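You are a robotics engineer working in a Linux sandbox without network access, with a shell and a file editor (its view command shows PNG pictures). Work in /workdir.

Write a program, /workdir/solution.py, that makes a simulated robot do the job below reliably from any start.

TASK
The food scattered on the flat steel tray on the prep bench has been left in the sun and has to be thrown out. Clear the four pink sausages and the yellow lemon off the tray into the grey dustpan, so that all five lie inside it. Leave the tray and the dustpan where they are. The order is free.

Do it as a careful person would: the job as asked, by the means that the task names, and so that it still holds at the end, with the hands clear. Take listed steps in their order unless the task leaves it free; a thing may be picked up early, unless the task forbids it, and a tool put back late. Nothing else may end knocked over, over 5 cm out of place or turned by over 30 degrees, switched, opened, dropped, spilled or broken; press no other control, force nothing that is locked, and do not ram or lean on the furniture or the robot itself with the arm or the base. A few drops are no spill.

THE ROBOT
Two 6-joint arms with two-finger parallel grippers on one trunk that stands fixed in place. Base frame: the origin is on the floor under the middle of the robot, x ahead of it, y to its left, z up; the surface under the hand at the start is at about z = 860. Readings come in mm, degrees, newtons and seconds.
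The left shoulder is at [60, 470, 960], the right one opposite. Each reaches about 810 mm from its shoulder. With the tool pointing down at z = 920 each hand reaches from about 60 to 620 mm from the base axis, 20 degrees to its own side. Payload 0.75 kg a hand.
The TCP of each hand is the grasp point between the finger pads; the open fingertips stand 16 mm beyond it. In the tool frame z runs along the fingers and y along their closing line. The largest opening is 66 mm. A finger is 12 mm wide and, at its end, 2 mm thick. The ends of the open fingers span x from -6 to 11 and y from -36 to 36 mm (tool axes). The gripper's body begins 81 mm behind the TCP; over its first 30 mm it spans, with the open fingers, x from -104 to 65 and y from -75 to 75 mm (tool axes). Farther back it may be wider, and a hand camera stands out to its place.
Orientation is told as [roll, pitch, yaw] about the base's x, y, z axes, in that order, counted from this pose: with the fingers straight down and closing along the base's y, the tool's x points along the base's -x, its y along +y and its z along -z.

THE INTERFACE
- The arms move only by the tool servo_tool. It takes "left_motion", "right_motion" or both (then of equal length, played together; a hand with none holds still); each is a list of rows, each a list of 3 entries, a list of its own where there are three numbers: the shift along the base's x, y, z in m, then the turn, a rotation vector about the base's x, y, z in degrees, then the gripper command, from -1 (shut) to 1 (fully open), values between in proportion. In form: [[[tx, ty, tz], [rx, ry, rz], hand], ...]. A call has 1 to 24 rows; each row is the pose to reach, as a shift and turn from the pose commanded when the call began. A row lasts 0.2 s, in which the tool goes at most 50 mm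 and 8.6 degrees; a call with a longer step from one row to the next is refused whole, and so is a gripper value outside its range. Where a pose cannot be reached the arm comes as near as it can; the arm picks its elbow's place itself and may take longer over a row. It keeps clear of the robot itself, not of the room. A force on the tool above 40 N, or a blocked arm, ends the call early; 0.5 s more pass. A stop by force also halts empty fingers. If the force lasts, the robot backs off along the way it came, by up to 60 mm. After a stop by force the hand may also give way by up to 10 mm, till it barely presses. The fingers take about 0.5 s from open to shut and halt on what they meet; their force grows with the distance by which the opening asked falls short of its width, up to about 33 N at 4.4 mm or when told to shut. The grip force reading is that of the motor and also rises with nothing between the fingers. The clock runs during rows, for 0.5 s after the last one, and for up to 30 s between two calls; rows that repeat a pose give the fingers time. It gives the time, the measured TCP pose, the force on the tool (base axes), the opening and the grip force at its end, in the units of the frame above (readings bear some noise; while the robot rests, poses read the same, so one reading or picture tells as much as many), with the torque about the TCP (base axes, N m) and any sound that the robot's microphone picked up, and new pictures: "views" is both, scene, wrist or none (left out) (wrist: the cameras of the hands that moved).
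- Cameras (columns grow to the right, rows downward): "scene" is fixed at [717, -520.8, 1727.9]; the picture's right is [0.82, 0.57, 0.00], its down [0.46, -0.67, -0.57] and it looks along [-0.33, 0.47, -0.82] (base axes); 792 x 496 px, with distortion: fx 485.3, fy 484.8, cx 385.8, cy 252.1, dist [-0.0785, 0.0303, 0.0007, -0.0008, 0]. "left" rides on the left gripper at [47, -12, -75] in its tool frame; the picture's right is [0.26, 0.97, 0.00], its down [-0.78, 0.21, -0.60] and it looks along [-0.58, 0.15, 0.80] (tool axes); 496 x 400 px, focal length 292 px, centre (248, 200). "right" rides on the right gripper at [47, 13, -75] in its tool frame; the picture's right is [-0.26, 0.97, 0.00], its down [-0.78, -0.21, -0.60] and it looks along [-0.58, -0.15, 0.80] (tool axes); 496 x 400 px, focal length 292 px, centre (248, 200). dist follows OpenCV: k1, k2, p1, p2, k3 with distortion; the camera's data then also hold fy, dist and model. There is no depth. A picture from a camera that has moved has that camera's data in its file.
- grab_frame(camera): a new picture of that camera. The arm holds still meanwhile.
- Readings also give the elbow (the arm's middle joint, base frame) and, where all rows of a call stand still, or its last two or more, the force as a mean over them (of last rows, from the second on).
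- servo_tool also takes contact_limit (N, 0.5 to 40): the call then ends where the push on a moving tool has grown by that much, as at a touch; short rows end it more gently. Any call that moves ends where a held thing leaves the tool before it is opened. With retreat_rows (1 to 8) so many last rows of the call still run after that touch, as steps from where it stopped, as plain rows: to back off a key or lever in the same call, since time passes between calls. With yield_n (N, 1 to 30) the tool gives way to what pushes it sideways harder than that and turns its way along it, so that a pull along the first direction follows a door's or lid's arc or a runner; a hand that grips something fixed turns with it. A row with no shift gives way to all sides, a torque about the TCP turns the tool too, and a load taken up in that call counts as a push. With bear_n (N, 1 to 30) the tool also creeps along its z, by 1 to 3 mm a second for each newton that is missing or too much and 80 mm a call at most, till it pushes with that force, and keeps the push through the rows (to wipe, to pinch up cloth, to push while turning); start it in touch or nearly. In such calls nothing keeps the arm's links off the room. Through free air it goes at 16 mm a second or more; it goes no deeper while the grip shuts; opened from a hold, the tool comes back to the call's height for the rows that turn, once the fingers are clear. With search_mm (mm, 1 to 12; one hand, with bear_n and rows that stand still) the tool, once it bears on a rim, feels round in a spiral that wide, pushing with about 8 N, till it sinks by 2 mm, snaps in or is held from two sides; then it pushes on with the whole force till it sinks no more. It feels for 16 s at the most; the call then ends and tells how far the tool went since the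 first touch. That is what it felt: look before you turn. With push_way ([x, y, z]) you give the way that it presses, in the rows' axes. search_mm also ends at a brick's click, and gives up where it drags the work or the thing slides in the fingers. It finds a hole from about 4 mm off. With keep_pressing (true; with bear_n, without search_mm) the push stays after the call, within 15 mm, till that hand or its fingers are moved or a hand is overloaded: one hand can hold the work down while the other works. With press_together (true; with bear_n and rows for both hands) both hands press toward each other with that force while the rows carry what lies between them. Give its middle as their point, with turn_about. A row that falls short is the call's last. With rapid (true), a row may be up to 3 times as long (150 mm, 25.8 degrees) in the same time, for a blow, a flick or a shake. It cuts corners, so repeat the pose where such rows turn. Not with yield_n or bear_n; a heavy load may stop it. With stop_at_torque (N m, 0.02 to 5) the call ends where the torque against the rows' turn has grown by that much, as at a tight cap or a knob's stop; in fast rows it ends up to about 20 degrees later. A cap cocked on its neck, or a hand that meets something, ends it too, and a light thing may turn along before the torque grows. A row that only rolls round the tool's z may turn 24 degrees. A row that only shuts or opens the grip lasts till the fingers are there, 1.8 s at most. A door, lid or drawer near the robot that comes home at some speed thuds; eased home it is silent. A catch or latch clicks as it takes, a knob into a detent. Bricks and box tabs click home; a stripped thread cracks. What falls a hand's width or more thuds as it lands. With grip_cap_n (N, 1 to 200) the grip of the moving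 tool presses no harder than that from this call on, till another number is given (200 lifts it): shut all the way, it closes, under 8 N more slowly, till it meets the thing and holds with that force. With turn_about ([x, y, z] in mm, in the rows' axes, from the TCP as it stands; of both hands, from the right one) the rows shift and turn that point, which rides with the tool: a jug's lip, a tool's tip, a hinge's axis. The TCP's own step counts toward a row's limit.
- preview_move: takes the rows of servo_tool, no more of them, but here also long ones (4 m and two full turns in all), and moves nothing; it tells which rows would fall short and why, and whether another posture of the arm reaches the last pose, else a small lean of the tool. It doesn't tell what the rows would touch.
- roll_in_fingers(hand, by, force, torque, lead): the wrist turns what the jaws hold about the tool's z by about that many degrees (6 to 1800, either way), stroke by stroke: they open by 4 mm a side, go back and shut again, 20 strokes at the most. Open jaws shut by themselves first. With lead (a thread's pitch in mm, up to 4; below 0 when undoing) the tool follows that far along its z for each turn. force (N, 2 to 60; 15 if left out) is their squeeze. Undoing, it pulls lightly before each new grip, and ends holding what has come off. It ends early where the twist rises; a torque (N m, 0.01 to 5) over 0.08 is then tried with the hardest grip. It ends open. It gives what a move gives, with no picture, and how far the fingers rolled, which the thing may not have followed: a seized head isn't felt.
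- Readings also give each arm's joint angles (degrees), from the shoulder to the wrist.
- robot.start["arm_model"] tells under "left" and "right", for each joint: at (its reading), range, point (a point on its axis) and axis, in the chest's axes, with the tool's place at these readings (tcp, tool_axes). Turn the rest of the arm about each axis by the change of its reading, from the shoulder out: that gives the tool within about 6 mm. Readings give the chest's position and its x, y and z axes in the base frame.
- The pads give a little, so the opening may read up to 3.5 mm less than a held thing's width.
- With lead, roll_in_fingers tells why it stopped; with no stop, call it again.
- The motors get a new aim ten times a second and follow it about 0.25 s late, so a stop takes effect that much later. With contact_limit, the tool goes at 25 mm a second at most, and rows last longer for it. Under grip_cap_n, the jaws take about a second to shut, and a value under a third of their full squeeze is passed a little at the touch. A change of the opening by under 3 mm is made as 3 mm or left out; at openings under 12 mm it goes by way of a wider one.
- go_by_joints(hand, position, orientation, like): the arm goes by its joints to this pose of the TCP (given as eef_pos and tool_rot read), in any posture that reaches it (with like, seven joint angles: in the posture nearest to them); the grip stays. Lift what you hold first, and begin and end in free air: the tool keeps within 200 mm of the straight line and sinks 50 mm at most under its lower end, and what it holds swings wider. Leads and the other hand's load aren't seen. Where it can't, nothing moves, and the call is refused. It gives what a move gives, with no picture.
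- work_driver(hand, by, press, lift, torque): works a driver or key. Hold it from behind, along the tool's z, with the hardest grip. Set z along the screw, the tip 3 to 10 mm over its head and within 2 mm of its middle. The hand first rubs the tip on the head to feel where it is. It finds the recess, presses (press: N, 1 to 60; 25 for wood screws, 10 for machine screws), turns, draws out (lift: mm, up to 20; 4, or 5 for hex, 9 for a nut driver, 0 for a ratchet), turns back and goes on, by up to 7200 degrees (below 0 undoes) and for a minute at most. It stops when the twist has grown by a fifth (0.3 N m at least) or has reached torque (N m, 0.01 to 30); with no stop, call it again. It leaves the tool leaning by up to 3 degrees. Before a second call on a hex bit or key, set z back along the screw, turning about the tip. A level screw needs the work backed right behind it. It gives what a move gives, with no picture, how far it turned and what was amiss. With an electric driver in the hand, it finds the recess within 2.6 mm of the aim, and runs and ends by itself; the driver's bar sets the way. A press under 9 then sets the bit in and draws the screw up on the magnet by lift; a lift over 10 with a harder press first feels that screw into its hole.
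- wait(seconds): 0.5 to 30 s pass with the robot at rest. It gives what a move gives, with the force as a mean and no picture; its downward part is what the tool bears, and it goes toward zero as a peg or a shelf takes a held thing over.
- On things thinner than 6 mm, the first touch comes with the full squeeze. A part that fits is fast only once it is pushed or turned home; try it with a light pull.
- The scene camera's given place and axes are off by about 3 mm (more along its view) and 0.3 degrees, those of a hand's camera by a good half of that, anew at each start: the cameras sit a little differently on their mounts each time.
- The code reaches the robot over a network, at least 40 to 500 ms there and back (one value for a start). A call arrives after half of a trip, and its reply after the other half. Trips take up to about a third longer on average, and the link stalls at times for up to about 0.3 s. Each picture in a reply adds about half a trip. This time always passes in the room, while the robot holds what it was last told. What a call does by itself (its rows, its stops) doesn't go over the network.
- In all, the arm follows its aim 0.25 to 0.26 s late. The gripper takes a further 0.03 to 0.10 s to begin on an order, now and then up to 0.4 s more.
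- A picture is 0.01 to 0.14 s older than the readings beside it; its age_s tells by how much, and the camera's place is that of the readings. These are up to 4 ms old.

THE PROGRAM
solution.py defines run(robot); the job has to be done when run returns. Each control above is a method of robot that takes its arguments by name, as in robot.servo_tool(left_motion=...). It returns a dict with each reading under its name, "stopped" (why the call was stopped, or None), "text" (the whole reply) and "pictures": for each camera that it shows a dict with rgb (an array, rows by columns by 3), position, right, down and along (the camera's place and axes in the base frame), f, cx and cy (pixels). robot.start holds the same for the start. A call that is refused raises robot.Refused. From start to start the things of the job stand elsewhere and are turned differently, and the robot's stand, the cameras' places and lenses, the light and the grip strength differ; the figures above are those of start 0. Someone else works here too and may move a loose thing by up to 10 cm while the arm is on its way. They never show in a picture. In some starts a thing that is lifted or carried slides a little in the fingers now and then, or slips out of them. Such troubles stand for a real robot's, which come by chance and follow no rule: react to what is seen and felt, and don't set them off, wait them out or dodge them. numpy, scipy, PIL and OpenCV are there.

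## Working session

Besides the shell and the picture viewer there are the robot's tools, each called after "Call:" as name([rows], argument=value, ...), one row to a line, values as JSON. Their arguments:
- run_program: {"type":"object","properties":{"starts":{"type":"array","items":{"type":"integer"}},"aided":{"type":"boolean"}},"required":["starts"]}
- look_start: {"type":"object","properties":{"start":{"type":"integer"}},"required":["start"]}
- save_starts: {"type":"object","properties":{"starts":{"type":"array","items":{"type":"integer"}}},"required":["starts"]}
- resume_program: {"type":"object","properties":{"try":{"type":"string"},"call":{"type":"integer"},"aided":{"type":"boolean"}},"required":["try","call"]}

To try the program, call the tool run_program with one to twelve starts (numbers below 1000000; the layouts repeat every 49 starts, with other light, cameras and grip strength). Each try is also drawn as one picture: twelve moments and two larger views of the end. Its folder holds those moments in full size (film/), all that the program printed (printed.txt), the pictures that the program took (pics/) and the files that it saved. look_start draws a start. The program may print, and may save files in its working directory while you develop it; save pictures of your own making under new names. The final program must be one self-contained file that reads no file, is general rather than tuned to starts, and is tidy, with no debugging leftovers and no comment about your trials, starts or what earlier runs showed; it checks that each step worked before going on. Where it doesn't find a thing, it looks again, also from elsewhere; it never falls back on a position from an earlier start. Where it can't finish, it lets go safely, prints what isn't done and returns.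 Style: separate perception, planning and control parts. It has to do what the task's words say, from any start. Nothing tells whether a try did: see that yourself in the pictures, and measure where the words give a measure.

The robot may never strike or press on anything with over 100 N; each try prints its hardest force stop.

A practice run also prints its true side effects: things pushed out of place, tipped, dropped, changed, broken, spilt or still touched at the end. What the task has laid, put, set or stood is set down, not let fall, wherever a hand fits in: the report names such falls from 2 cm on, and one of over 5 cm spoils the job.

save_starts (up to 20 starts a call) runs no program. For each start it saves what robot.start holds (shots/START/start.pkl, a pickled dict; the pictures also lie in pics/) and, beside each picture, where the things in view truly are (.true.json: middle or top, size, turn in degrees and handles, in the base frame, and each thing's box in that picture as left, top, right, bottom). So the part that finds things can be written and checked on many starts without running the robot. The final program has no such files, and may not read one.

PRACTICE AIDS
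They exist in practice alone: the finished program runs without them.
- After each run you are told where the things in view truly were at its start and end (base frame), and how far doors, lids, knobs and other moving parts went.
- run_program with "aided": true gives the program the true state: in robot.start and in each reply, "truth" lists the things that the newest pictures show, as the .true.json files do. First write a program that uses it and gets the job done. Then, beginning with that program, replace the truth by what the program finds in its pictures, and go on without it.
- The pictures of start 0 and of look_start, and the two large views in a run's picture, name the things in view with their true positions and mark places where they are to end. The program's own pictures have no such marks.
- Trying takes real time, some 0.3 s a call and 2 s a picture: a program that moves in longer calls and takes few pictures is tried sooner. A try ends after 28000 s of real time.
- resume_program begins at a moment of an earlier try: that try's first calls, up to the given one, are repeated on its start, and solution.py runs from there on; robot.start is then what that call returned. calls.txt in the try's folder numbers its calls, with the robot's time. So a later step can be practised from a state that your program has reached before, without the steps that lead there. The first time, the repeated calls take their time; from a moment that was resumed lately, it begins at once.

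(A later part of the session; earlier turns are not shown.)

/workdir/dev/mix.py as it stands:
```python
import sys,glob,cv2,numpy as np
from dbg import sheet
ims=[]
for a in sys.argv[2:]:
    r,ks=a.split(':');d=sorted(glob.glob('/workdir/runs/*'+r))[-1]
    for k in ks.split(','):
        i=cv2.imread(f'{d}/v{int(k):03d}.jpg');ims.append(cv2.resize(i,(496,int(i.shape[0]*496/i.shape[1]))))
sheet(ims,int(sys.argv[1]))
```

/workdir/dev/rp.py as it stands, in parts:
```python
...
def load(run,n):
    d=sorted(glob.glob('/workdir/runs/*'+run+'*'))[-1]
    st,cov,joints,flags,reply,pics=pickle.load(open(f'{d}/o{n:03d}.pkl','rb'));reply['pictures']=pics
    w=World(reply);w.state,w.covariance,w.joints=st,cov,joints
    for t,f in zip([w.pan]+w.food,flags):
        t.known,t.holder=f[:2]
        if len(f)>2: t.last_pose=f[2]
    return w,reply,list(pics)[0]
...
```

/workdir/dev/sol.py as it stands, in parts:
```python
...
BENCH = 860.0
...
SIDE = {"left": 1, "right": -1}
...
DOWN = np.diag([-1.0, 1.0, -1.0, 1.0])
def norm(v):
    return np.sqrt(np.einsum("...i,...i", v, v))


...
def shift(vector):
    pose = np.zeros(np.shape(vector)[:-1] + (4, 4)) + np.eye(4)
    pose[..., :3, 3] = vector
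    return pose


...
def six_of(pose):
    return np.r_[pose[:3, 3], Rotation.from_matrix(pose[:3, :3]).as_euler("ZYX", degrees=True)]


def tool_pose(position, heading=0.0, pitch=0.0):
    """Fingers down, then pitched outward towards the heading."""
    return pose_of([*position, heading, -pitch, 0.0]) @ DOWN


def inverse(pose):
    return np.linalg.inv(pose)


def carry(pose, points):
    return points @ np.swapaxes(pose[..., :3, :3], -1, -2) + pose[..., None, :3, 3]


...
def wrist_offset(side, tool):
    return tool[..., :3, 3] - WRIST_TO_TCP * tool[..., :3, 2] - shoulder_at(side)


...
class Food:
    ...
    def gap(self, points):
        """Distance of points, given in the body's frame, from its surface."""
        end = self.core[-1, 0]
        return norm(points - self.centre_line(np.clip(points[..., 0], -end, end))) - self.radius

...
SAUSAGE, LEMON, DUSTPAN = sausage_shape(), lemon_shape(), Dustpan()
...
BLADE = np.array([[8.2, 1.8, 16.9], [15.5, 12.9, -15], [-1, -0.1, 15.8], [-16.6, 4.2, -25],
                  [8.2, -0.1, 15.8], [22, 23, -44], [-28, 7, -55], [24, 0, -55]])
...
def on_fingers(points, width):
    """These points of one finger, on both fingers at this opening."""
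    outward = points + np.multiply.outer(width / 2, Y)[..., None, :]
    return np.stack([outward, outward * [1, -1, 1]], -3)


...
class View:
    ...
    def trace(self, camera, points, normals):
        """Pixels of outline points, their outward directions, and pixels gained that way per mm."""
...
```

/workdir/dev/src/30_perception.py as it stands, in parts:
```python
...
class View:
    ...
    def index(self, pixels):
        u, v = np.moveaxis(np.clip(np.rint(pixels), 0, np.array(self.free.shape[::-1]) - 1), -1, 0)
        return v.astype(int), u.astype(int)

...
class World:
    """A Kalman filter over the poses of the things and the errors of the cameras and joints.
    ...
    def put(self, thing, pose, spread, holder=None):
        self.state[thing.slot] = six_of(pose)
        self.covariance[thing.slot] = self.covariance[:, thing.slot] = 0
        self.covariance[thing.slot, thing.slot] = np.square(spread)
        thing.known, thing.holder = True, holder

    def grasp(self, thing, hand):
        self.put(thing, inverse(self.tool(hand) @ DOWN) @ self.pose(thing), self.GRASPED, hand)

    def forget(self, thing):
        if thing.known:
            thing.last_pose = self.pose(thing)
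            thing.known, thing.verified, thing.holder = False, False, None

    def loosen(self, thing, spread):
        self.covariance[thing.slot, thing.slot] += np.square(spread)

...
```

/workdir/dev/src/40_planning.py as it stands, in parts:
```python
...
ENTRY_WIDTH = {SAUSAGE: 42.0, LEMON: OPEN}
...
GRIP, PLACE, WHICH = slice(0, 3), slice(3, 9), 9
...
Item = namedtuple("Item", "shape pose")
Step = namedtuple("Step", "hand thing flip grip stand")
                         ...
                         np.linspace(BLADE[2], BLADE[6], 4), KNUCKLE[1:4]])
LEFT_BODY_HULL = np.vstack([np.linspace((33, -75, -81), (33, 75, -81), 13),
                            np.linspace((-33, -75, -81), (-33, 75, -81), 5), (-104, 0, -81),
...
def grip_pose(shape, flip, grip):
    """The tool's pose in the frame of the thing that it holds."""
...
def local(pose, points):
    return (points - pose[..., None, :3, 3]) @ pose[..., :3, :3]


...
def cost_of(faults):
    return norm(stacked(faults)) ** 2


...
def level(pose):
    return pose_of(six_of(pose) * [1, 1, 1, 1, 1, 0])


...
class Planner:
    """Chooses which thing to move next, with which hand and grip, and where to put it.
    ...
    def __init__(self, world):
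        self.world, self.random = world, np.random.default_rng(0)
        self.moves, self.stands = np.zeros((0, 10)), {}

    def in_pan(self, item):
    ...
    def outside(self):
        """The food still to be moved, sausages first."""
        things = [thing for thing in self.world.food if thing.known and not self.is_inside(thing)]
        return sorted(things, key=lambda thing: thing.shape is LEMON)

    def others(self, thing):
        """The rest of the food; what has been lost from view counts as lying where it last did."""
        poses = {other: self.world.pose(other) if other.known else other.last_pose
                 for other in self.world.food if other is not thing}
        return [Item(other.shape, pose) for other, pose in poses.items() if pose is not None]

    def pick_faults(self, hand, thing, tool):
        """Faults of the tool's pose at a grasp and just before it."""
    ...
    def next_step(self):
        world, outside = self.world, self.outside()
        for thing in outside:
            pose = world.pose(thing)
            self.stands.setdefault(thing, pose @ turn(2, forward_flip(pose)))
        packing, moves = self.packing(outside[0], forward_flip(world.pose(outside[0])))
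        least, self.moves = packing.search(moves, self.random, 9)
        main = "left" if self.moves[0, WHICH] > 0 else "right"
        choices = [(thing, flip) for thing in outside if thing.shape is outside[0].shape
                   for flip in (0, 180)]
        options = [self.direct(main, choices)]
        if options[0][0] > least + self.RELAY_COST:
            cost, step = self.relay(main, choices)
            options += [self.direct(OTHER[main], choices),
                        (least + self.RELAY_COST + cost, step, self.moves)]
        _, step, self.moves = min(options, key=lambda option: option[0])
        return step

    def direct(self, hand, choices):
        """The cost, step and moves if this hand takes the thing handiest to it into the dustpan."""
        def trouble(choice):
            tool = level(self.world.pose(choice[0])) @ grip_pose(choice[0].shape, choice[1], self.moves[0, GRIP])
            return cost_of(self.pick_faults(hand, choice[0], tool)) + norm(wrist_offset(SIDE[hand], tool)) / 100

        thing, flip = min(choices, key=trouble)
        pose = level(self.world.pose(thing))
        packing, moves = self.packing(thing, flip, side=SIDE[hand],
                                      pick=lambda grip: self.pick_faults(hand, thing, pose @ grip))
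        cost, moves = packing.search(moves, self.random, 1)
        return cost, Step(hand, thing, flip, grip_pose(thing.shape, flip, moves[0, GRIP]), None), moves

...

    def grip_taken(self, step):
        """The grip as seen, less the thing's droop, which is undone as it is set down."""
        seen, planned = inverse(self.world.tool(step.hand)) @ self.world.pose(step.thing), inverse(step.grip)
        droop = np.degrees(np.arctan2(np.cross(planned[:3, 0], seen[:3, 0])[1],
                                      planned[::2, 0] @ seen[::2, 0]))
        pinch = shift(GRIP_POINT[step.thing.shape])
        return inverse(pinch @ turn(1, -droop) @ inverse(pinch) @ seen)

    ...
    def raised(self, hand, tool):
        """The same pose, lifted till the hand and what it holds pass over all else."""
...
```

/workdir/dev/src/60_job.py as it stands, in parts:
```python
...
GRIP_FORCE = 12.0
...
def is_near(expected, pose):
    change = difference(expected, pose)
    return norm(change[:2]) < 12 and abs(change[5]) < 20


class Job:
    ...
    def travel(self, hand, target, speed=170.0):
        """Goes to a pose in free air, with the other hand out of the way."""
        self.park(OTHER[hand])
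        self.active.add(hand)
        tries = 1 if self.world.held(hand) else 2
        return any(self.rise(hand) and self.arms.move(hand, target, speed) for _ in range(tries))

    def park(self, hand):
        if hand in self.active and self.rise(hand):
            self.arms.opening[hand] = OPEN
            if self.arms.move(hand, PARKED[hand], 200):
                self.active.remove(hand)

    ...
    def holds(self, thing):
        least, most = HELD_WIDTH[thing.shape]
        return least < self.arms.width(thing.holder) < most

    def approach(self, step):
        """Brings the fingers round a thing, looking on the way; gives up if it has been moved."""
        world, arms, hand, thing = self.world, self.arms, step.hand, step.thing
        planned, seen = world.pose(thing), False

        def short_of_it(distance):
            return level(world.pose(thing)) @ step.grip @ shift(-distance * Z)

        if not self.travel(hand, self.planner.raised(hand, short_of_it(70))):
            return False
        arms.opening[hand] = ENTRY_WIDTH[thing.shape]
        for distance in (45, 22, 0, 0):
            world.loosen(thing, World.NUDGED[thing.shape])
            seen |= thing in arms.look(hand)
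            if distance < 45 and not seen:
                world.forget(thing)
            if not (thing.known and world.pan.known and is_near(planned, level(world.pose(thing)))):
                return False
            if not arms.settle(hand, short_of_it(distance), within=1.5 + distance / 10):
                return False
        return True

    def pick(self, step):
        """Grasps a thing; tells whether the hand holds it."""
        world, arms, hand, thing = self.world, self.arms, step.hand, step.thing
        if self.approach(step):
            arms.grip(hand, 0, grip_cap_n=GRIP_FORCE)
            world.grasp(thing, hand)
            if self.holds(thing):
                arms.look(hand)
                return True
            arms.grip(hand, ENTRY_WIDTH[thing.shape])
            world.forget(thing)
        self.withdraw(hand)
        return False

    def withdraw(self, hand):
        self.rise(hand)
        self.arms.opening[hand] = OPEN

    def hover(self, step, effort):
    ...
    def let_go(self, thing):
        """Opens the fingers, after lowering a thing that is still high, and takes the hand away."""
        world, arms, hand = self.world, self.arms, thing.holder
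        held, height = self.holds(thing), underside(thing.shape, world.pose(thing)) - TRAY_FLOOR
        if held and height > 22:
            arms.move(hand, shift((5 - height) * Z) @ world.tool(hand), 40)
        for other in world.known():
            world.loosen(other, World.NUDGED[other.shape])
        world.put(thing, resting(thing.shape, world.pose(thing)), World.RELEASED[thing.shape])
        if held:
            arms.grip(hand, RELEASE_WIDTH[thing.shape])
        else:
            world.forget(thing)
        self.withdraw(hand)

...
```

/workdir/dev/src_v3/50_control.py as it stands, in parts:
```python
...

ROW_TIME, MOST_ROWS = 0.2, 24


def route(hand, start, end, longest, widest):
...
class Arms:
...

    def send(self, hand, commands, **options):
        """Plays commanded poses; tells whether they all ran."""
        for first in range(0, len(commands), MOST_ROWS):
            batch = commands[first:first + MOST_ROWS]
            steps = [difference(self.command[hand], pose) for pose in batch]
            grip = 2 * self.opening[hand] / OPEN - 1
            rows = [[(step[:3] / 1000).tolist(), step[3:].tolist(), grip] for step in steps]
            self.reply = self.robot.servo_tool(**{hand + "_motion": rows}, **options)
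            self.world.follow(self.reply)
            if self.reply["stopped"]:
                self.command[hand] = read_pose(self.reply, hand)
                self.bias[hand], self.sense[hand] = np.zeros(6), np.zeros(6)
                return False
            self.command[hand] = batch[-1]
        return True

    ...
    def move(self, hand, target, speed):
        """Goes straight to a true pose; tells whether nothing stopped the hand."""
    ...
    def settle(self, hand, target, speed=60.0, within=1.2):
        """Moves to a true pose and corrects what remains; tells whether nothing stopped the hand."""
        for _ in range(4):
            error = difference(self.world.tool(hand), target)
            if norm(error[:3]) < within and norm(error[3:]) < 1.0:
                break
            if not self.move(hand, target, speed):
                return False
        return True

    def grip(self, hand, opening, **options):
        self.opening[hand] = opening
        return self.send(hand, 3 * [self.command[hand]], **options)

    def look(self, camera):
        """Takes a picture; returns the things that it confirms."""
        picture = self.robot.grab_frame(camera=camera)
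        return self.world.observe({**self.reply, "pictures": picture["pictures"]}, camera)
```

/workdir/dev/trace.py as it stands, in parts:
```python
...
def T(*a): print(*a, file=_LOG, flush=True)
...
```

```bash
cd /workdir/dev; cat > bl.py <<'EOF'
import glob,re,sys,numpy as np
np.set_printoptions(precision=1,suppress=True,linewidth=200)
R=[]
for f in sorted(sum([glob.glob(f'/workdir/runs/{r}*/trace.txt') for r in sys.argv[1:]],[])):
    on=False
    for n,l in enumerate(open(f),1):
        if l.startswith('APPROACH'): on='->' not in l
        m=re.match(r'  move . to \[(.*?)\] err \[(.*?)\] F \[(.*?)\] w (\S+) d (\d+)',l)
        if on and m:
            p,e,F=[np.array(x.split(),float) for x in m.groups()[:3]]
            if p[2]<925:
                R.append([p[2],e[2],F[2],np.hypot(*F[:2]),int(m[5])])
                if F[2]>8.5: print(f[14:-10],n,p,e[:3],F,m[4],m[5])
R=np.array(R);print(len(R),np.percentile(R,[1,50,95,99],axis=0))
EOF
python bl.py 012 014 015 016 018 019 020 021
```

```text
016_start63 136 [304.8 147.9 885.7] [ 0.7 -1.9  1.1] [ 1.  -8.1  8.7] 41.4 336
020_start64 132 [378.2 -79.  886.4] [1.8 0.4 1.3] [3.7 4.  8.6] 41.9 399
020_start64 134 [378.2 -79.  886.4] [1.7 0.2 1.1] [7.6 8.4 9.5] 41.6 399
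021_start72 71 [316.6 111.9 903.1] [ 0.4 -2.4  2.6] [-0.9 -5.4  9.5] 41.6 407
021_start72 74 [329.9 113.4 886.8] [-1.7 -5.3 16.9] [-8.2  1.8 23.5] 41.2 407
021_start72 75 [329.9 113.4 886.8] [-0.9 -5.2 15.1] [-12.1   5.6  28.4] 41.6 406
021_start72 76 [329.9 113.4 886.8] [-0.6 -4.8 13.5] [-12.8   8.1  33.3] 42.0 407
021_start72 160 [422.3  30.5 886.2] [ 0.8 -0.9  0.9] [ 11.9 -13.6   9.4] 41.2 499
021_start72 162 [422.3  30.5 886.2] [-0.4  0.9  1.1] [ 1.5 -3.1 10.3] 41.6 498
021_start72 163 [422.3  30.5 886.2] [-0.6  0.8  1. ] [-0.8  1.6 11.9] 41.6 498
021_start72 297 [370.4  83.  884.8] [0.7 1.1 3.3] [12.5 -5.3 13.2] 42.4 546
021_start72 298 [370.4  83.  884.8] [0.6 1.2 3.2] [-10.6  11.2   9.1] 42.0 547
021_start72 299 [370.4  83.  884.8] [0.6 1.  3.2] [-3.1  7.5 13.2] 42.0 547
021_start72 302 [369.6  82.6 884.7] [1.8 1.3 3.7] [10.3 -1.6 19.9] 42.4 545
021_start72 303 [369.6  82.6 884.7] [1.7 1.1 3.3] [-3.4 10.6 16.8] 42.4 545
021_start72 304 [369.6  82.6 884.7] [1.7 0.7 3.3] [10.1  0.1 21.8] 42.8 545
021_start72 305 [369.6  82.6 884.7] [1.7 0.6 3.4] [-9.8 16.7 17.8] 42.8 545
021_start72 451 [389.4  -1.5 887.7] [-0.1  2.9 -0.8] [ 14.5 -14.6  12.2] 42.0 580
021_start76 80 [334.5 105.6 885. ] [ 0.8 -1.7  3.5] [ 0.9 -2.9 13.2] 41.8 399
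021_start76 81 [334.5 105.6 885. ] [ 0.8 -1.5  3.2] [ 0.8 -5.1 16.2] 41.4 399
021_start76 82 [334.5 105.6 885. ] [ 0.9 -1.5  3.2] [ 1.9 -7.4 18.8] 41.4 399
021_start76 85 [334.8 105.4 885.1] [ 0.6 -1.3  3.2] [  4.7 -10.3  19.3] 41.1 398
021_start76 86 [334.8 105.4 885.1] [ 0.6 -1.3  3.3] [-7.2  5.5 12.9] 41.1 398
021_start76 87 [334.8 105.4 885.1] [ 0.5 -1.2  3.2] [-3.9  1.6 15.5] 41.1 398
021_start76 88 [334.8 105.4 885.1] [ 0.4 -1.4  3.2] [-4.7  6.6 15.6] 41.1 398
021_start76 156 [318.5 -47.  886. ] [ 0.9 -0.7  1.6] [-2.3  6.   9. ] 41.8 507
021_start76 157 [318.5 -47.  886. ] [ 0.8 -0.7  1.6] [-0.6  4.2  9.1] 41.8 507
021_start76 158 [318.5 -47.  886. ] [ 0.8 -0.8  1.5] [-3.9 16.5 10.4] 41.8 507
1045 [[884.8  -2.8  -8.    0.9 280.9]
 [897.1   0.2   3.1  11.5 470. ]
 [919.9   2.9   7.   26.8 575.8]
 [924.    4.5  15.6  31.1 580.6]]
```

```bash
cd /workdir/dev; python - <<'EOF'
p='src/40_planning.py'; s=open(p).read()
s=s.replace('''    def grip_taken(self, step):
''','''    def entry(self, step):
        """The sideways shift and the opening that put each fingertip into the middle of its gap."""
        shape, pose = step.thing.shape, self.world.pose(step.thing)
        widths = np.arange(ENTRY_WIDTH[shape], 2 * shape.radius - 2, -1.0)
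        paths = carry(level(pose) @ step.grip, on_fingers(TIP_PATH, widths))
        room = np.min([item.shape.gap(local(item.pose, paths)).min(-1)
                       for item in self.others(step.thing) + [Item(shape, pose)]], 0)
        one, other = widths[np.minimum(room, 7).argmax(0)] / 2
        return (one - other) / 2, one + other

    def grip_taken(self, step):
''')
s=s.replace('''LEFT_BODY_HULL = ''','''TIP_PATH = np.vstack([BLADE[[0, 2, 4]] - back * Z for back in range(0, 25, 3)])
LEFT_BODY_HULL = ''')
s=s.replace('''        self.moves, self.stands = np.zeros((0, 10)), {}
''','''        self.moves, self.stands, self.misses = np.zeros((0, 10)), {}, Counter()
''')
old=s[s.index('        def trouble(choice):'):s.index('        thing, flip = min(choices, key=trouble)')]
new='''        def trouble(choice):
            thing, flip = choice
            tool = level(self.world.pose(thing)) @ grip_pose(thing.shape, flip, self.moves[0, GRIP])
            return (cost_of(self.pick_faults(hand, thing, tool))
                    + norm(wrist_offset(SIDE[hand], tool)) / 100)

'''
s=s.replace(old,new)
s=s.replace('''        choices = [(thing, flip) for thing in outside if thing.shape is outside[0].shape
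                   for flip in (0, 180)]
''','''        alike = [thing for thing in outside if thing.shape is outside[0].shape]
        fewest = min(self.misses[thing] for thing in alike)
        choices = [(thing, flip) for thing in alike if self.misses[thing] <= fewest + 1
                   for flip in (0, 180)]
''')
open(p,'w').write(s)

p='src/30_perception.py'; s=open(p).read()
s=s.replace('''        self.put(thing, inverse(self.tool(hand) @ DOWN) @ self.pose(thing), self.GRASPED, hand)
''','''        """From now on the thing rides with this hand, whose fingers have centred it."""
        own = inverse(self.tool(hand) @ DOWN) @ self.pose(thing)
        pinched = min(carry(own, thing.shape.spine), key=norm)
        self.put(thing, shift(-pinched * Y) @ own, self.GRASPED, hand)
''')
open(p,'w').write(s)

p='src/50_control.py'; s=open(p).read()
s=s.replace('''ROW_TIME, MOST_ROWS = 0.2, 24
''','''ROW_TIME, MOST_ROWS = 0.2, 24
BEARING_FORCE = 11.0
''')
s=s.replace('''    def send(self''','''    def bears(self, hand):
        """Whether something pushes the hand up by more than the joints' friction accounts for."""
        return self.reply[hand + "_contact_force"][2] > BEARING_FORCE

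    def send(self''')
s=s.replace('''            if norm(error[:3]) < within and norm(error[3:]) < 1.0:
                break
''','''            if norm(error[:3]) < within and norm(error[3:]) < 1 or error[2] < 0 and self.bears(hand):
                break
''')
s=s.replace('''        """Moves to a true pose and corrects what remains; tells whether nothing stopped the hand."""
''','''        """Moves to a true pose, or down onto what is in the way; tells whether no stop came."""
''')
open(p,'w').write(s)

p='src/60_job.py'; s=open(p).read()
old=s[s.index('    def approach(self, step):'):s.index('    def withdraw(self, hand):')]
new='''    def approach(self, step):
        """Brings the fingers round a thing, looking on the way; tells whether they got there."""
        world, arms, hand, thing = self.world, self.arms, step.hand, step.thing
        planned, seen = level(world.pose(thing)), False
        if not self.travel(hand, self.planner.raised(hand, planned @ step.grip @ shift(-70 * Z))):
            return False
        for distance in (45, 22, 11, 0, 0):
            world.loosen(thing, World.NUDGED[thing.shape])
            seen |= thing in arms.look(hand)
            if distance < 45 and not seen:
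                world.forget(thing)
            pose = level(world.pose(thing))
            if not (thing.known and world.pan.known and is_near(planned, pose)):
                return False
            aside, width = self.planner.entry(step)
            if abs(width - arms.opening[hand]) > 3:
                arms.opening[hand] = width
            target = pose @ step.grip @ shift([0, aside, -distance])
            if not arms.settle(hand, target, within=1.2 + distance / 12):
                return False
            if arms.bears(hand):
                return distance + (world.tool(hand) - target)[2, 3] < 5
        return True

    def pick(self, step):
        """Grasps a thing; tells whether the hand holds it."""
        world, arms, hand, thing = self.world, self.arms, step.hand, step.thing
        if self.approach(step):
            opening = arms.opening[hand]
            arms.grip(hand, 0, grip_cap_n=GRIP_FORCE)
            world.grasp(thing, hand)
            if self.holds(thing):
                arms.look(hand)
                return True
            arms.grip(hand, opening)
            world.forget(thing)
        self.planner.misses[thing] += 1
        self.withdraw(hand)
        return False

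'''
s=s.replace(old,new)
s=s.replace("        if held and height > 22:\n","        if held and height > 22 and not arms.bears(hand):\n")
open(p,'w').write(s)
EOF
cat >> trace.py <<'EOF'
_en = Planner.entry
def _entry(p, s):
    r = _en(p, s)
    if r[1] < ENTRY_WIDTH[s.thing.shape]: T("     entry", *r)
    return r
Planner.entry = _entry
EOF
./build.sh; python - <<'EOF'
from rp import *
w,reply,cam=load('021_start72',14)
pl=Planner(w)
for t in w.food:
    print(six_of(w.pose(t)),[pl.entry(Step('left',t,f,grip_pose(t.shape,f,np.array([b*(t.shape is SAUSAGE),30.,0])),None)) for f,b in((0,0),(0,30),(180,30))])
EOF
cat > x8.py <<'EOF'

# ---- fault injection: the outer sausages are first pushed against their neighbours
_sv = Job.survey
def _survey(j):
    _sv(j); w = j.world
    S = sorted([t for t in w.food if t.shape is SAUSAGE], key=lambda t: w.pose(t)[1, 3])
    for t, n, s in ((S[0], S[1], 1), (S[3], S[2], -1)):
        p, q = w.pose(t)[:3, 3], w.pose(n)[:3, 3]; h = "right" if s > 0 else "left"
        a = tool_pose([q[0], p[1] - s * 30, BENCH + 24], 90 * s); j.arms.opening[h] = 50
        j.travel(h, shift(70 * Z) @ a); j.arms.look(h); j.arms.settle(h, shift(25 * Z) @ a); j.arms.settle(h, a)
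        b = shift([0, q[1] - s * 28 - a[1, 3], 0]) @ a
        j.arms.settle(h, b, 20); j.arms.move(h, shift([0, -s * 8, 70]) @ b, 60); j.park(h)
    for t in w.food: w.forget(t); t.last_pose = None
    T("PUSHED"); _sv(j)
Job.survey = _survey
EOF
./build.sh trace.py x8.py
```

```text
[340.4  46.3 893.1  -1.9  -0.7   0. ] [(np.float64(0.75), np.float64(56.5)), (np.float64(0.75), np.float64(56.5)), (np.float64(-0.5), np.float64(56.0))]
[349.1 -20.9 877.1  -6.6   0.3   0. ] [(np.float64(-4.5), np.float64(33.0)), (np.float64(-4.5), np.float64(33.0)), (np.float64(4.75), np.float64(32.5))]
[340.7  84.9 876.6   1.7   0.    0.1] [(np.float64(0.0), np.float64(24.0)), (np.float64(-0.25), np.float64(24.5)), (np.float64(1.5), np.float64(26.0))]
[346.  110.9 876.6  -0.5   0.3   0. ] [(np.float64(4.5), np.float64(33.0)), (np.float64(4.5), np.float64(33.0)), (np.float64(-4.5), np.float64(33.0))]
[357.8   3.9 876.2  -8.7  -0.2  -0. ] [(np.float64(-0.5), np.float64(23.0)), (np.float64(-0.5), np.float64(23.0)), (np.float64(-4.5), np.float64(33.0))]
```

Call:
run_program(starts=[72,52,74,76,77,78], aided=true)

```text
start 72: the program ran to its end; ended at 352 s after 223 calls; force stops 0; side effects: none; picture: runs/022_start72/film.png
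truly, at the start (base frame, mm): lemon middle [340.0, 35.0, 892.0], turned 0.0 degrees; dustpan middle [633.0, 9.0, 892.0], turned 88.0 degrees; sausage middle [350.0, -90.0, 876.0], turned 2.0 degrees; sausage middle [360.0, -30.0, 876.0], turned -2.0 degrees; sausage middle [345.0, 95.0, 876.0], turned 2.0 degrees; sausage middle [350.0, 150.0, 876.0], turned 0.0 degrees; steel tray middle [350.0, 30.0, 870.0], turned -90.0 degrees; potato middle [370.0, 330.0, 886.0], turned 0.0 degrees
truly, at the end (base frame, mm): lemon middle [568.0, 101.0, 892.0], turned 4.0 degrees; dustpan middle [635.0, 10.0, 892.0], turned 88.0 degrees; sausage middle [614.0, 45.0, 877.0], turned -26.0 degrees; sausage middle [684.0, 54.0, 876.0], turned -36.0 degrees; sausage middle [677.0, 103.0, 877.0], turned -25.0 degrees; sausage middle [584.0, 10.0, 876.0], turned -10.0 degrees; potato middle [370.0, 330.0, 886.0], turned 0.0 degrees; steel tray middle [350.0, 30.0, 870.0], turned -90.0 degrees; small enamel baking dish middle [625.0, 375.0, 890.0], turned 0.0 degrees; igniter button middle [500.0, -550.0, 812.0], slid to -0.0 (shut 0.0, open 6.0)
truly, parts that move: igniter button slides from 0 (shut) to 6 (open) mm: -0 at the start, -0 to -0 on the way, -0 at the end; right bench drawer slides from 0 (shut) to 360 (open) mm: 0 at the start, 0 to 0 on the way, 0 at the end; dial turns from 0 (shut) to 355 (open) degrees: 0 at the start, 0 to 0 on the way, 0 at the end
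The four sausages and the lemon lie in the dustpan.

start 52: the program ran to its end; ended at 411 s after 250 calls; force stops 2, the hardest at 40 N; side effects: none; picture: runs/022_start52/film.png
truly, at the start (base frame, mm): lemon middle [340.0, 35.0, 892.0], turned 0.0 degrees; dustpan middle [640.0, -69.0, 892.0], turned 89.0 degrees; sausage middle [350.0, -90.0, 876.0], turned 2.0 degrees; sausage middle [360.0, -30.0, 876.0], turned -2.0 degrees; sausage middle [345.0, 95.0, 876.0], turned 2.0 degrees; sausage middle [350.0, 150.0, 876.0], turned 0.0 degrees; potato middle [370.0, 330.0, 886.0], turned 0.0 degrees; steel tray middle [350.0, 30.0, 870.0], turned -90.0 degrees; small enamel baking dish middle [625.0, 375.0, 890.0], turned 0.0 degrees
truly, at the end (base frame, mm): lemon middle [565.0, 9.0, 892.0], turned 67.0 degrees; dustpan middle [640.0, -69.0, 892.0], turned 89.0 degrees; sausage middle [679.0, -48.0, 876.0], turned 48.0 degrees; sausage middle [586.0, -32.0, 876.0], turned -145.0 degrees; sausage middle [645.0, -27.0, 876.0], turned 38.0 degrees; sausage middle [665.0, 29.0, 877.0], turned -12.0 degrees; potato middle [370.0, 330.0, 886.0], turned 0.0 degrees; steel tray middle [350.0, 30.0, 870.0], turned -90.0 degrees
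truly, parts that move: middle bench drawer slides from 0 (shut) to 360 (open) mm: 0 at the start, 0 to 0 on the way, 0 at the end; igniter button slides from 0 (shut) to 6 (open) mm: -0 at the start, -0 to -0 on the way, -0 at the end; dial turns from 0 (shut) to 355 (open) degrees: 0 at the start, 0 to 0 on the way, 0 at the end
The four sausages and the lemon lie in the dustpan.

start 74: the program ran to its end; ended at 372 s after 196 calls; force stops 0; side effects: none; picture: runs/022_start74/film.png
truly, at the start (base frame, mm): lemon middle [340.0, 35.0, 892.0], turned 0.0 degrees; dustpan middle [662.0, 95.0, 892.0], turned -97.0 degrees; sausage middle [350.0, -90.0, 876.0], turned 2.0 degrees; sausage middle [360.0, -30.0, 876.0], turned -2.0 degrees; sausage middle [345.0, 95.0, 876.0], turned 2.0 degrees; sausage middle [350.0, 150.0, 876.0], turned 0.0 degrees; steel tray middle [350.0, 30.0, 870.0], turned -90.0 degrees; potato middle [370.0, 330.0, 886.0], turned 0.0 degrees; small enamel baking dish middle [625.0, 375.0, 890.0], turned 0.0 degrees
truly, at the end (base frame, mm): lemon middle [572.0, 29.0, 892.0], turned -61.0 degrees; dustpan middle [662.0, 95.0, 892.0], turned -98.0 degrees; sausage middle [667.0, -14.0, 878.0], turned -7.0 degrees; sausage middle [703.0, 62.0, 876.0], turned -38.0 degrees; sausage middle [603.0, 69.0, 876.0], turned 123.0 degrees; sausage middle [641.0, 67.0, 876.0], turned -58.0 degrees; potato middle [370.0, 330.0, 886.0], turned 0.0 degrees; steel tray middle [350.0, 30.0, 870.0], turned -90.0 degrees; berry bowl middle [570.0, 535.0, 894.0], turned -90.0 degrees; small enamel baking dish middle [625.0, 375.0, 890.0], turned 0.0 degrees
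truly, parts that move: dial turns from 0 (shut) to 355 (open) degrees: 0 at the start, 0 to 0 on the way, 0 at the end; right bench drawer slides from 0 (shut) to 360 (open) mm: 0 at the start, 0 to 0 on the way, 0 at the end; middle bench drawer slides from 0 (shut) to 360 (open) mm: 0 at the start, 0 to 0 on the way, 0 at the end
The four sausages and the lemon lie in the dustpan.

start 76: the program ran to its end; ended at 475 s after 299 calls; force stops 0; side effects: none; picture: runs/022_start76/film.png
truly, at the start (base frame, mm): lemon middle [340.0, 35.0, 892.0], turned 0.0 degrees; dustpan middle [669.0, 25.0, 892.0], turned 95.0 degrees; sausage middle [350.0, -90.0, 876.0], turned 2.0 degrees; sausage middle [360.0, -30.0, 876.0], turned -2.0 degrees; sausage middle [345.0, 95.0, 876.0], turned 2.0 degrees; sausage middle [350.0, 150.0, 876.0], turned 0.0 degrees; potato middle [370.0, 330.0, 886.0], turned 0.0 degrees; steel tray middle [350.0, 30.0, 870.0], turned -90.0 degrees; small enamel baking dish middle [625.0, 375.0, 890.0], turned 0.0 degrees
truly, at the end (base frame, mm): lemon middle [598.0, 98.0, 892.0], turned 6.0 degrees; dustpan middle [669.0, 28.0, 892.0], turned 95.0 degrees; sausage middle [687.0, 69.0, 876.0], turned -8.0 degrees; sausage middle [715.0, 100.0, 876.0], turned 171.0 degrees; sausage middle [709.0, 138.0, 877.0], turned -176.0 degrees; sausage middle [609.0, 38.0, 876.0], turned -24.0 degrees; potato middle [370.0, 330.0, 886.0], turned 0.0 degrees; steel tray middle [350.0, 30.0, 870.0], turned -90.0 degrees; small enamel baking dish middle [625.0, 375.0, 890.0], turned 0.0 degrees
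truly, parts that move: dial turns from 0 (shut) to 355 (open) degrees: 0 at the start, 0 to 0 on the way, 0 at the end
The four sausages and the lemon lie in the dustpan.

start 77: the program ran to its end; ended at 358 s after 228 calls; force stops 0; side effects: none; picture: runs/022_start77/film.png
truly, at the start (base frame, mm): lemon middle [340.0, -65.0, 892.0], turned 0.0 degrees; dustpan middle [660.0, -156.0, 892.0], turned 92.0 degrees; sausage middle [350.0, -190.0, 876.0], turned 2.0 degrees; sausage middle [360.0, -130.0, 876.0], turned -2.0 degrees; sausage middle [345.0, -5.0, 876.0], turned 2.0 degrees; sausage middle [350.0, 50.0, 876.0], turned 0.0 degrees; steel tray middle [350.0, -70.0, 870.0], turned -90.0 degrees; potato middle [370.0, 230.0, 886.0], turned 0.0 degrees
truly, at the end (base frame, mm): lemon middle [585.0, -96.0, 892.0], turned 6.0 degrees; dustpan middle [660.0, -156.0, 892.0], turned 92.0 degrees; sausage middle [669.0, -102.0, 876.0], turned 41.0 degrees; sausage middle [606.0, -160.0, 877.0], turned 169.0 degrees; sausage middle [713.0, -122.0, 876.0], turned 20.0 degrees; sausage middle [619.0, -56.0, 877.0], turned 1.0 degrees; potato middle [370.0, 230.0, 886.0], turned 0.0 degrees; steel tray middle [350.0, -70.0, 870.0], turned -90.0 degrees; serving spoon middle [330.0, 650.0, 871.0], turned -90.0 degrees; berry bowl middle [570.0, 435.0, 894.0], turned -90.0 degrees
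truly, parts that move: dial turns from 0 (shut) to 355 (open) degrees: 0 at the start, 0 to 0 on the way, 0 at the end
The four sausages and the lemon lie in the dustpan.

start 78: the program ran to its end; ended at 331 s after 196 calls; force stops 0; side effects: none; picture: runs/022_start78/film.png
truly, at the start (base frame, mm): lemon middle [340.0, 35.0, 892.0], turned 0.0 degrees; dustpan middle [632.0, -83.0, 892.0], turned 88.0 degrees; sausage middle [350.0, -90.0, 876.0], turned 2.0 degrees; sausage middle [360.0, -30.0, 876.0], turned -2.0 degrees; sausage middle [345.0, 95.0, 876.0], turned 2.0 degrees; sausage middle [350.0, 150.0, 876.0], turned 0.0 degrees; steel tray middle [350.0, 30.0, 870.0], turned -90.0 degrees; potato middle [370.0, 330.0, 886.0], turned 0.0 degrees
truly, at the end (base frame, mm): lemon middle [557.0, -70.0, 892.0], turned 49.0 degrees; dustpan middle [632.0, -83.0, 892.0], turned 88.0 degrees; sausage middle [627.0, -66.0, 876.0], turned 35.0 degrees; sausage middle [652.0, 30.0, 877.0], turned 0.0 degrees; sausage middle [575.0, -7.0, 876.0], turned 141.0 degrees; sausage middle [656.0, -7.0, 876.0], turned -15.0 degrees; potato middle [370.0, 330.0, 886.0], turned 0.0 degrees; steel tray middle [350.0, 30.0, 870.0], turned -90.0 degrees; berry bowl middle [570.0, 535.0, 894.0], turned -90.0 degrees; small enamel baking dish middle [625.0, 375.0, 890.0], turned 0.0 degrees
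truly, parts that move: middle bench drawer slides from 0 (shut) to 360 (open) mm: 0 at the start, 0 to 0 on the way, 0 at the end; dial turns from 0 (shut) to 355 (open) degrees: 0 at the start, 0 to 0 on the way, 0 at the end
The four sausages and the lemon lie in the dustpan.
```

```bash
cd /workdir/dev; python bl.py 022; cd ../runs; for s in 72 52 74 76 77 78; do echo "== $s"; sed -n '/PUSHED/,$p' 022_start$s/trace.txt | awk '/^STEP/{printf "\n%s %s %s %s%s", $2,$3,$4,$5, ($0~/relay/?" relay":"")} /entry/{e=$2"/"$3} /^APPROACH ->/{printf " e=%s %s", e,$3; e=""} /^(AIM|LOWER) -> False/{printf " %s-", $1} /stopped/{printf " STOP(%s)", ($0~/left the tool/?"slip":"force")}' | paste -sd';'; done;  grep -n "passed its" 022_*/trace.txt | cut -c1-150; cd ../dev; python - <<'EOF'
import re
args=[]
for s in (72,52,74,76,77,78):
    t=open(f'/workdir/runs/022_start{s}/trace.txt').read();t=t[t.index('PUSHED'):];t=t[t.index('APPROACH'):]
    k=re.findall(r'look (\d+)',t);args.append(f'022_start{s}:{k[1]},{k[4]}')
import os;os.system('python mix.py 4 '+' '.join(args))
EOF
```

```text
022_start52 160 [376.1 -19.  885.9] [0.7 0.  0.7] [ 7.9  7.8 10.5] 36.0 561
022_start76 201 [380.  -11.3 885.1] [ 0.8 -0.   0.3] [7.6 4.9 9.4] 35.9 572
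022_start76 410 [364.6  79.5 885. ] [ 1.2 -0.   1. ] [ 18.9 -12.8  11.1] 33.7 547
211 [[885.2  -2.7  -7.4   0.8 285.6]
 [895.9   0.2   2.4  11.9 485. ]
 [922.2   2.2   6.3  27.2 574.5]
 [924.4   3.2   9.2  31.5 586.9]]
== 72
;left sausage 4 0 e=-1.25/39.5 True;right sausage 1 0 e= True;left sausage 3 180 e=-3.25/35.5 True STOP(slip) AIM-;left sausage 3 0 e= True;left sausage 2 0 e=1.25/39.5 True;left lemon 0 0 e= True
== 52
;right sausage 1 0 e=-4.25/33.5 True;right sausage 4 180 relay e=3.0/36.0 True;right sausage 4 180 e= True;right sausage 2 0 e=-4.25/32.5 True STOP(force) AIM- STOP(force) AIM-;left sausage 3 0 e= True STOP(slip) AIM-;left sausage 3 0 e= True;right lemon 0 0 e= True
== 74
;right sausage 2 0 e= True;left sausage 1 0 e=-2.0/38.0 True;left sausage 3 0 e=3.5/35.0 True;left sausage 4 180 e=-1.75/38.5 True;left lemon 0 0 e= True
== 76
;left sausage 2 0 e=-2.0/38.0 True STOP(slip) AIM-;left sausage 2 0 e= True;right sausage 4 180 relay e=3.0/36.0 True;left sausage 4 180 e= True;left sausage 3 0 e=3.25/35.5 True;left sausage 1 180 relay e=-4.25/33.5 True;left sausage 1 180 e= True;left lemon 0 180 e= True
== 77
;right sausage 3 0 e=2.0/38.0 True;right sausage 4 0 e=2.75/36.5 True;right sausage 1 0 e=-4.5/33.0 True STOP(slip) AIM-;right sausage 1 0 e=-0.5/41.0 False;right sausage 1 0 e= True;right sausage 2 180 e=1.5/39.0 True;right lemon 0 0 e= True
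== 78
;right sausage 3 0 e=-4.0/34.0 True;right sausage 1 0 e=-4.0/34.0 True;right sausage 2 0 e=3.25/35.5 True;left sausage 4 180 e=-2.75/36.5 True;right lemon 0 0 e= True
022_start52/trace.txt:312:  move r to [617.9 -61.5 966.9] err [ 1.3  1.  -1.5  0.2  0.6  0.9] F [-9.4 -5.8 -0.9] w 22.4 d 587 stopped in row 2 (right 
022_start52/trace.txt:320:  move r to [608.9 -57.9 967.9] err [ 3.7  1.   3.  -1.  -0.8  0.3] F [10.5  8.5  4.1] w 22.4 d 589 stopped in row 6 (right 
```

View /workdir/dev/m0.png

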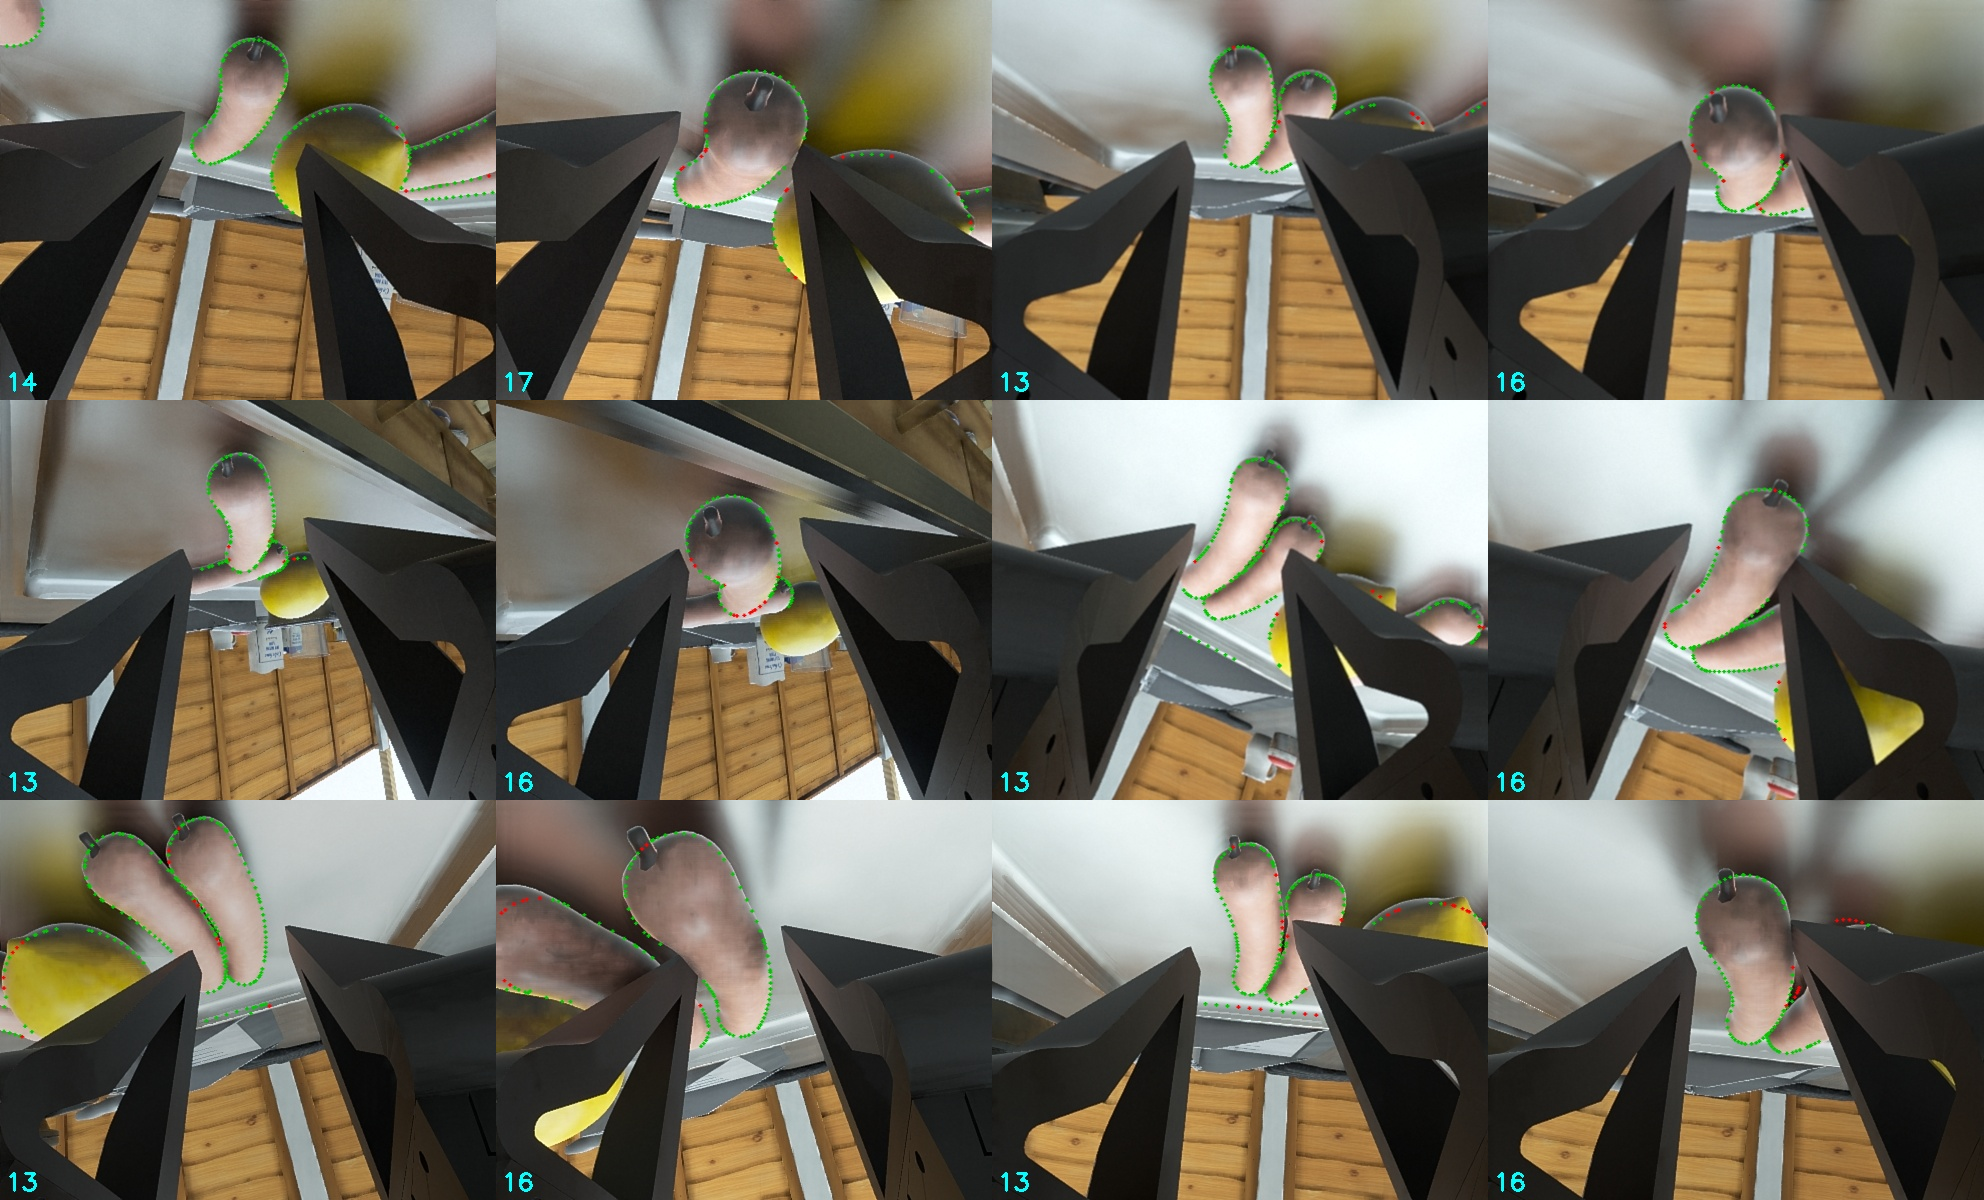

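```bash
cd /workdir/dev; python - <<'EOF'
import glob,re,numpy as np
R=[]
for f in sorted(sum([glob.glob(f'/workdir/runs/{r}*/trace.txt') for r in '015 016 018 019 020 021 022'.split()],[])):
    for l in open(f):
        m=re.match(r'  move . to \[(.*?)\] err \[(.*?)\] F \[(.*?)\] w (\S+) d (\d+)(.*)',l)
        if m:
            p,e,F=[np.array(x.split(),float) for x in m.groups()[:3]];R.append([int(m[5]),np.linalg.norm(F),p[2],'passed its' in m[6]])
            if 'passed its' in m[6]: print(f[14:-10],l[:110])
R=np.array(R)
for a in range(560,600,4):
    k=(R[:,0]>=a)&(R[:,0]<a+4)
    if k.any(): print(a,k.sum(),np.percentile(R[k,1],[50,90,100]).round(0),int(R[k,3].sum()))
EOF
sed -n 296,335p ../runs/022_start52/trace.txt | grep -v "vs truth\|inhand" | cut -c1-150
```

```text
019_start51   move r to [567.2 -36.9 890.2] err [ 6.9 -2.  12.8  1.3 -1.5 -0.8] F [14.6 11.6  4.3] w 22.8 d 578 stopped in
020_start64   move r to [ 710.4 -117.4  896.9] err [ 2.9 -0.3 22.   0.3 -1.9 -0.6] F [13.  10.4  3.4] w 22.7 d 582 stopped
021_start52   move r to [387.4  -0.2 907.2] err [-0.3 -0.4  1.5 -0.3  0.2  0.1] F [ 1.4  1.9 -0.5] w 41.9 d 594 stopped in
021_start72   move l to [329.9 113.4 886.8] err [-0.1 -5.5 14.6 -1.7 -1.4 -0.4] F [-1.4  1.9  2.1] w 41.6 d 408 stopped in
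022_start52   move r to [617.9 -61.5 966.9] err [ 1.3  1.  -1.5  0.2  0.6  0.9] F [-9.4 -5.8 -0.9] w 22.4 d 587 stopped in
022_start52   move r to [608.9 -57.9 967.9] err [ 3.7  1.   3.  -1.  -0.8  0.3] F [10.5  8.5  4.1] w 22.4 d 589 stopped in
560 103 [21. 29. 32.] 0
564 114 [25. 30. 33.] 0
568 116 [26. 30. 36.] 0
572 163 [17. 31. 35.] 0
576 526 [11. 31. 37.] 1
580 525 [20. 33. 38.] 1
584 437 [20. 35. 39.] 1
588 93 [10. 33. 39.] 1
592 5 [34. 36. 36.] 1
596 1 [32. 32. 32.] 0
AIM
  move r to [306.   75.1 961.5] err [ 0.2  1.8 -4.7 -0.4  0.4 -0.2] F [ -0.3  -5.6 -10.6] w 22.4 d 584 
  look 52 right t=276 cpu=1.8 .+.++. [-0.1 -0.2 -0.4 -0.   0.  -0. ]
   search n=3 side=-1 cost=3.6 worst=0.8 [ 13.9  36.   -1.4  40.1  -3.2   8.4 -34.5  -8.   -8.5  -1. ]
  move r to [618.6 -62.5 967.3] err [ 2.3 -0.  -0.8 -0.1  1.6  1.1] F [-30.2 -20.7  -6.9] w 22.4 d 591 
SEE_PAN
  look 53 scene t=285 cpu=0.2 ++++++ 
  look 54 right t=285 cpu=0.2 +.++.+ [-0.1  0.3  0.1  0.1  0.1 -0. ]
SEE_PAN -> True
   search n=3 side=-1 cost=3.5 worst=0.8 [ 12.8  35.3  -1.2  40.2  -2.7   8.4 -33.7  -8.   -8.8  -1. ]
  move r to [617.9 -61.5 966.9] err [ 1.3  1.  -1.5  0.2  0.6  0.9] F [-9.4 -5.8 -0.9] w 22.4 d 587 stopped in row 2 (right hand): the force on the to
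AIM -> False
  grip r 0 {} -> 22.4 9.7 
AIM
  look 55 right t=288 cpu=0.2 +.++.+ [ 0.1 -0.1 -0.2  0.  -0.   0. ]
   search n=3 side=-1 cost=3.2 worst=0.8 [  8.7  30.4   0.   43.8  -7.    8.  -50.1  -8.    6.   -1. ]
  move r to [608.9 -57.9 967.9] err [ 3.7  1.   3.  -1.  -0.8  0.3] F [10.5  8.5  4.1] w 22.4 d 589 stopped in row 6 (right hand): the force on the to
AIM -> False
  grip r 0 {} -> 22.4 10.1 
AIM
  look 56 right t=294 cpu=0.2 +.++.+ [ 0.   0.1 -0.1  0.   0.   0. ]
   search n=3 side=-1 cost=3.1 worst=0.8 [  5.   26.4   0.   44.   -7.4   8.1 -50.2  -8.    6.1  -1. ]
  move r to [608.9 -57.9 968.2] err [ 2.7  2.   6.7  0.3 -0.5  0.2] F [ 4.5  4.2 -6.8] w 22.4 d 588 
SEE_PAN
  look 57 scene t=298 cpu=0.3 ++++++ 
  look 58 right t=298 cpu=0.2 +.++.+ [ 0.1 -0.   0.   0.   0.   0. ]
```

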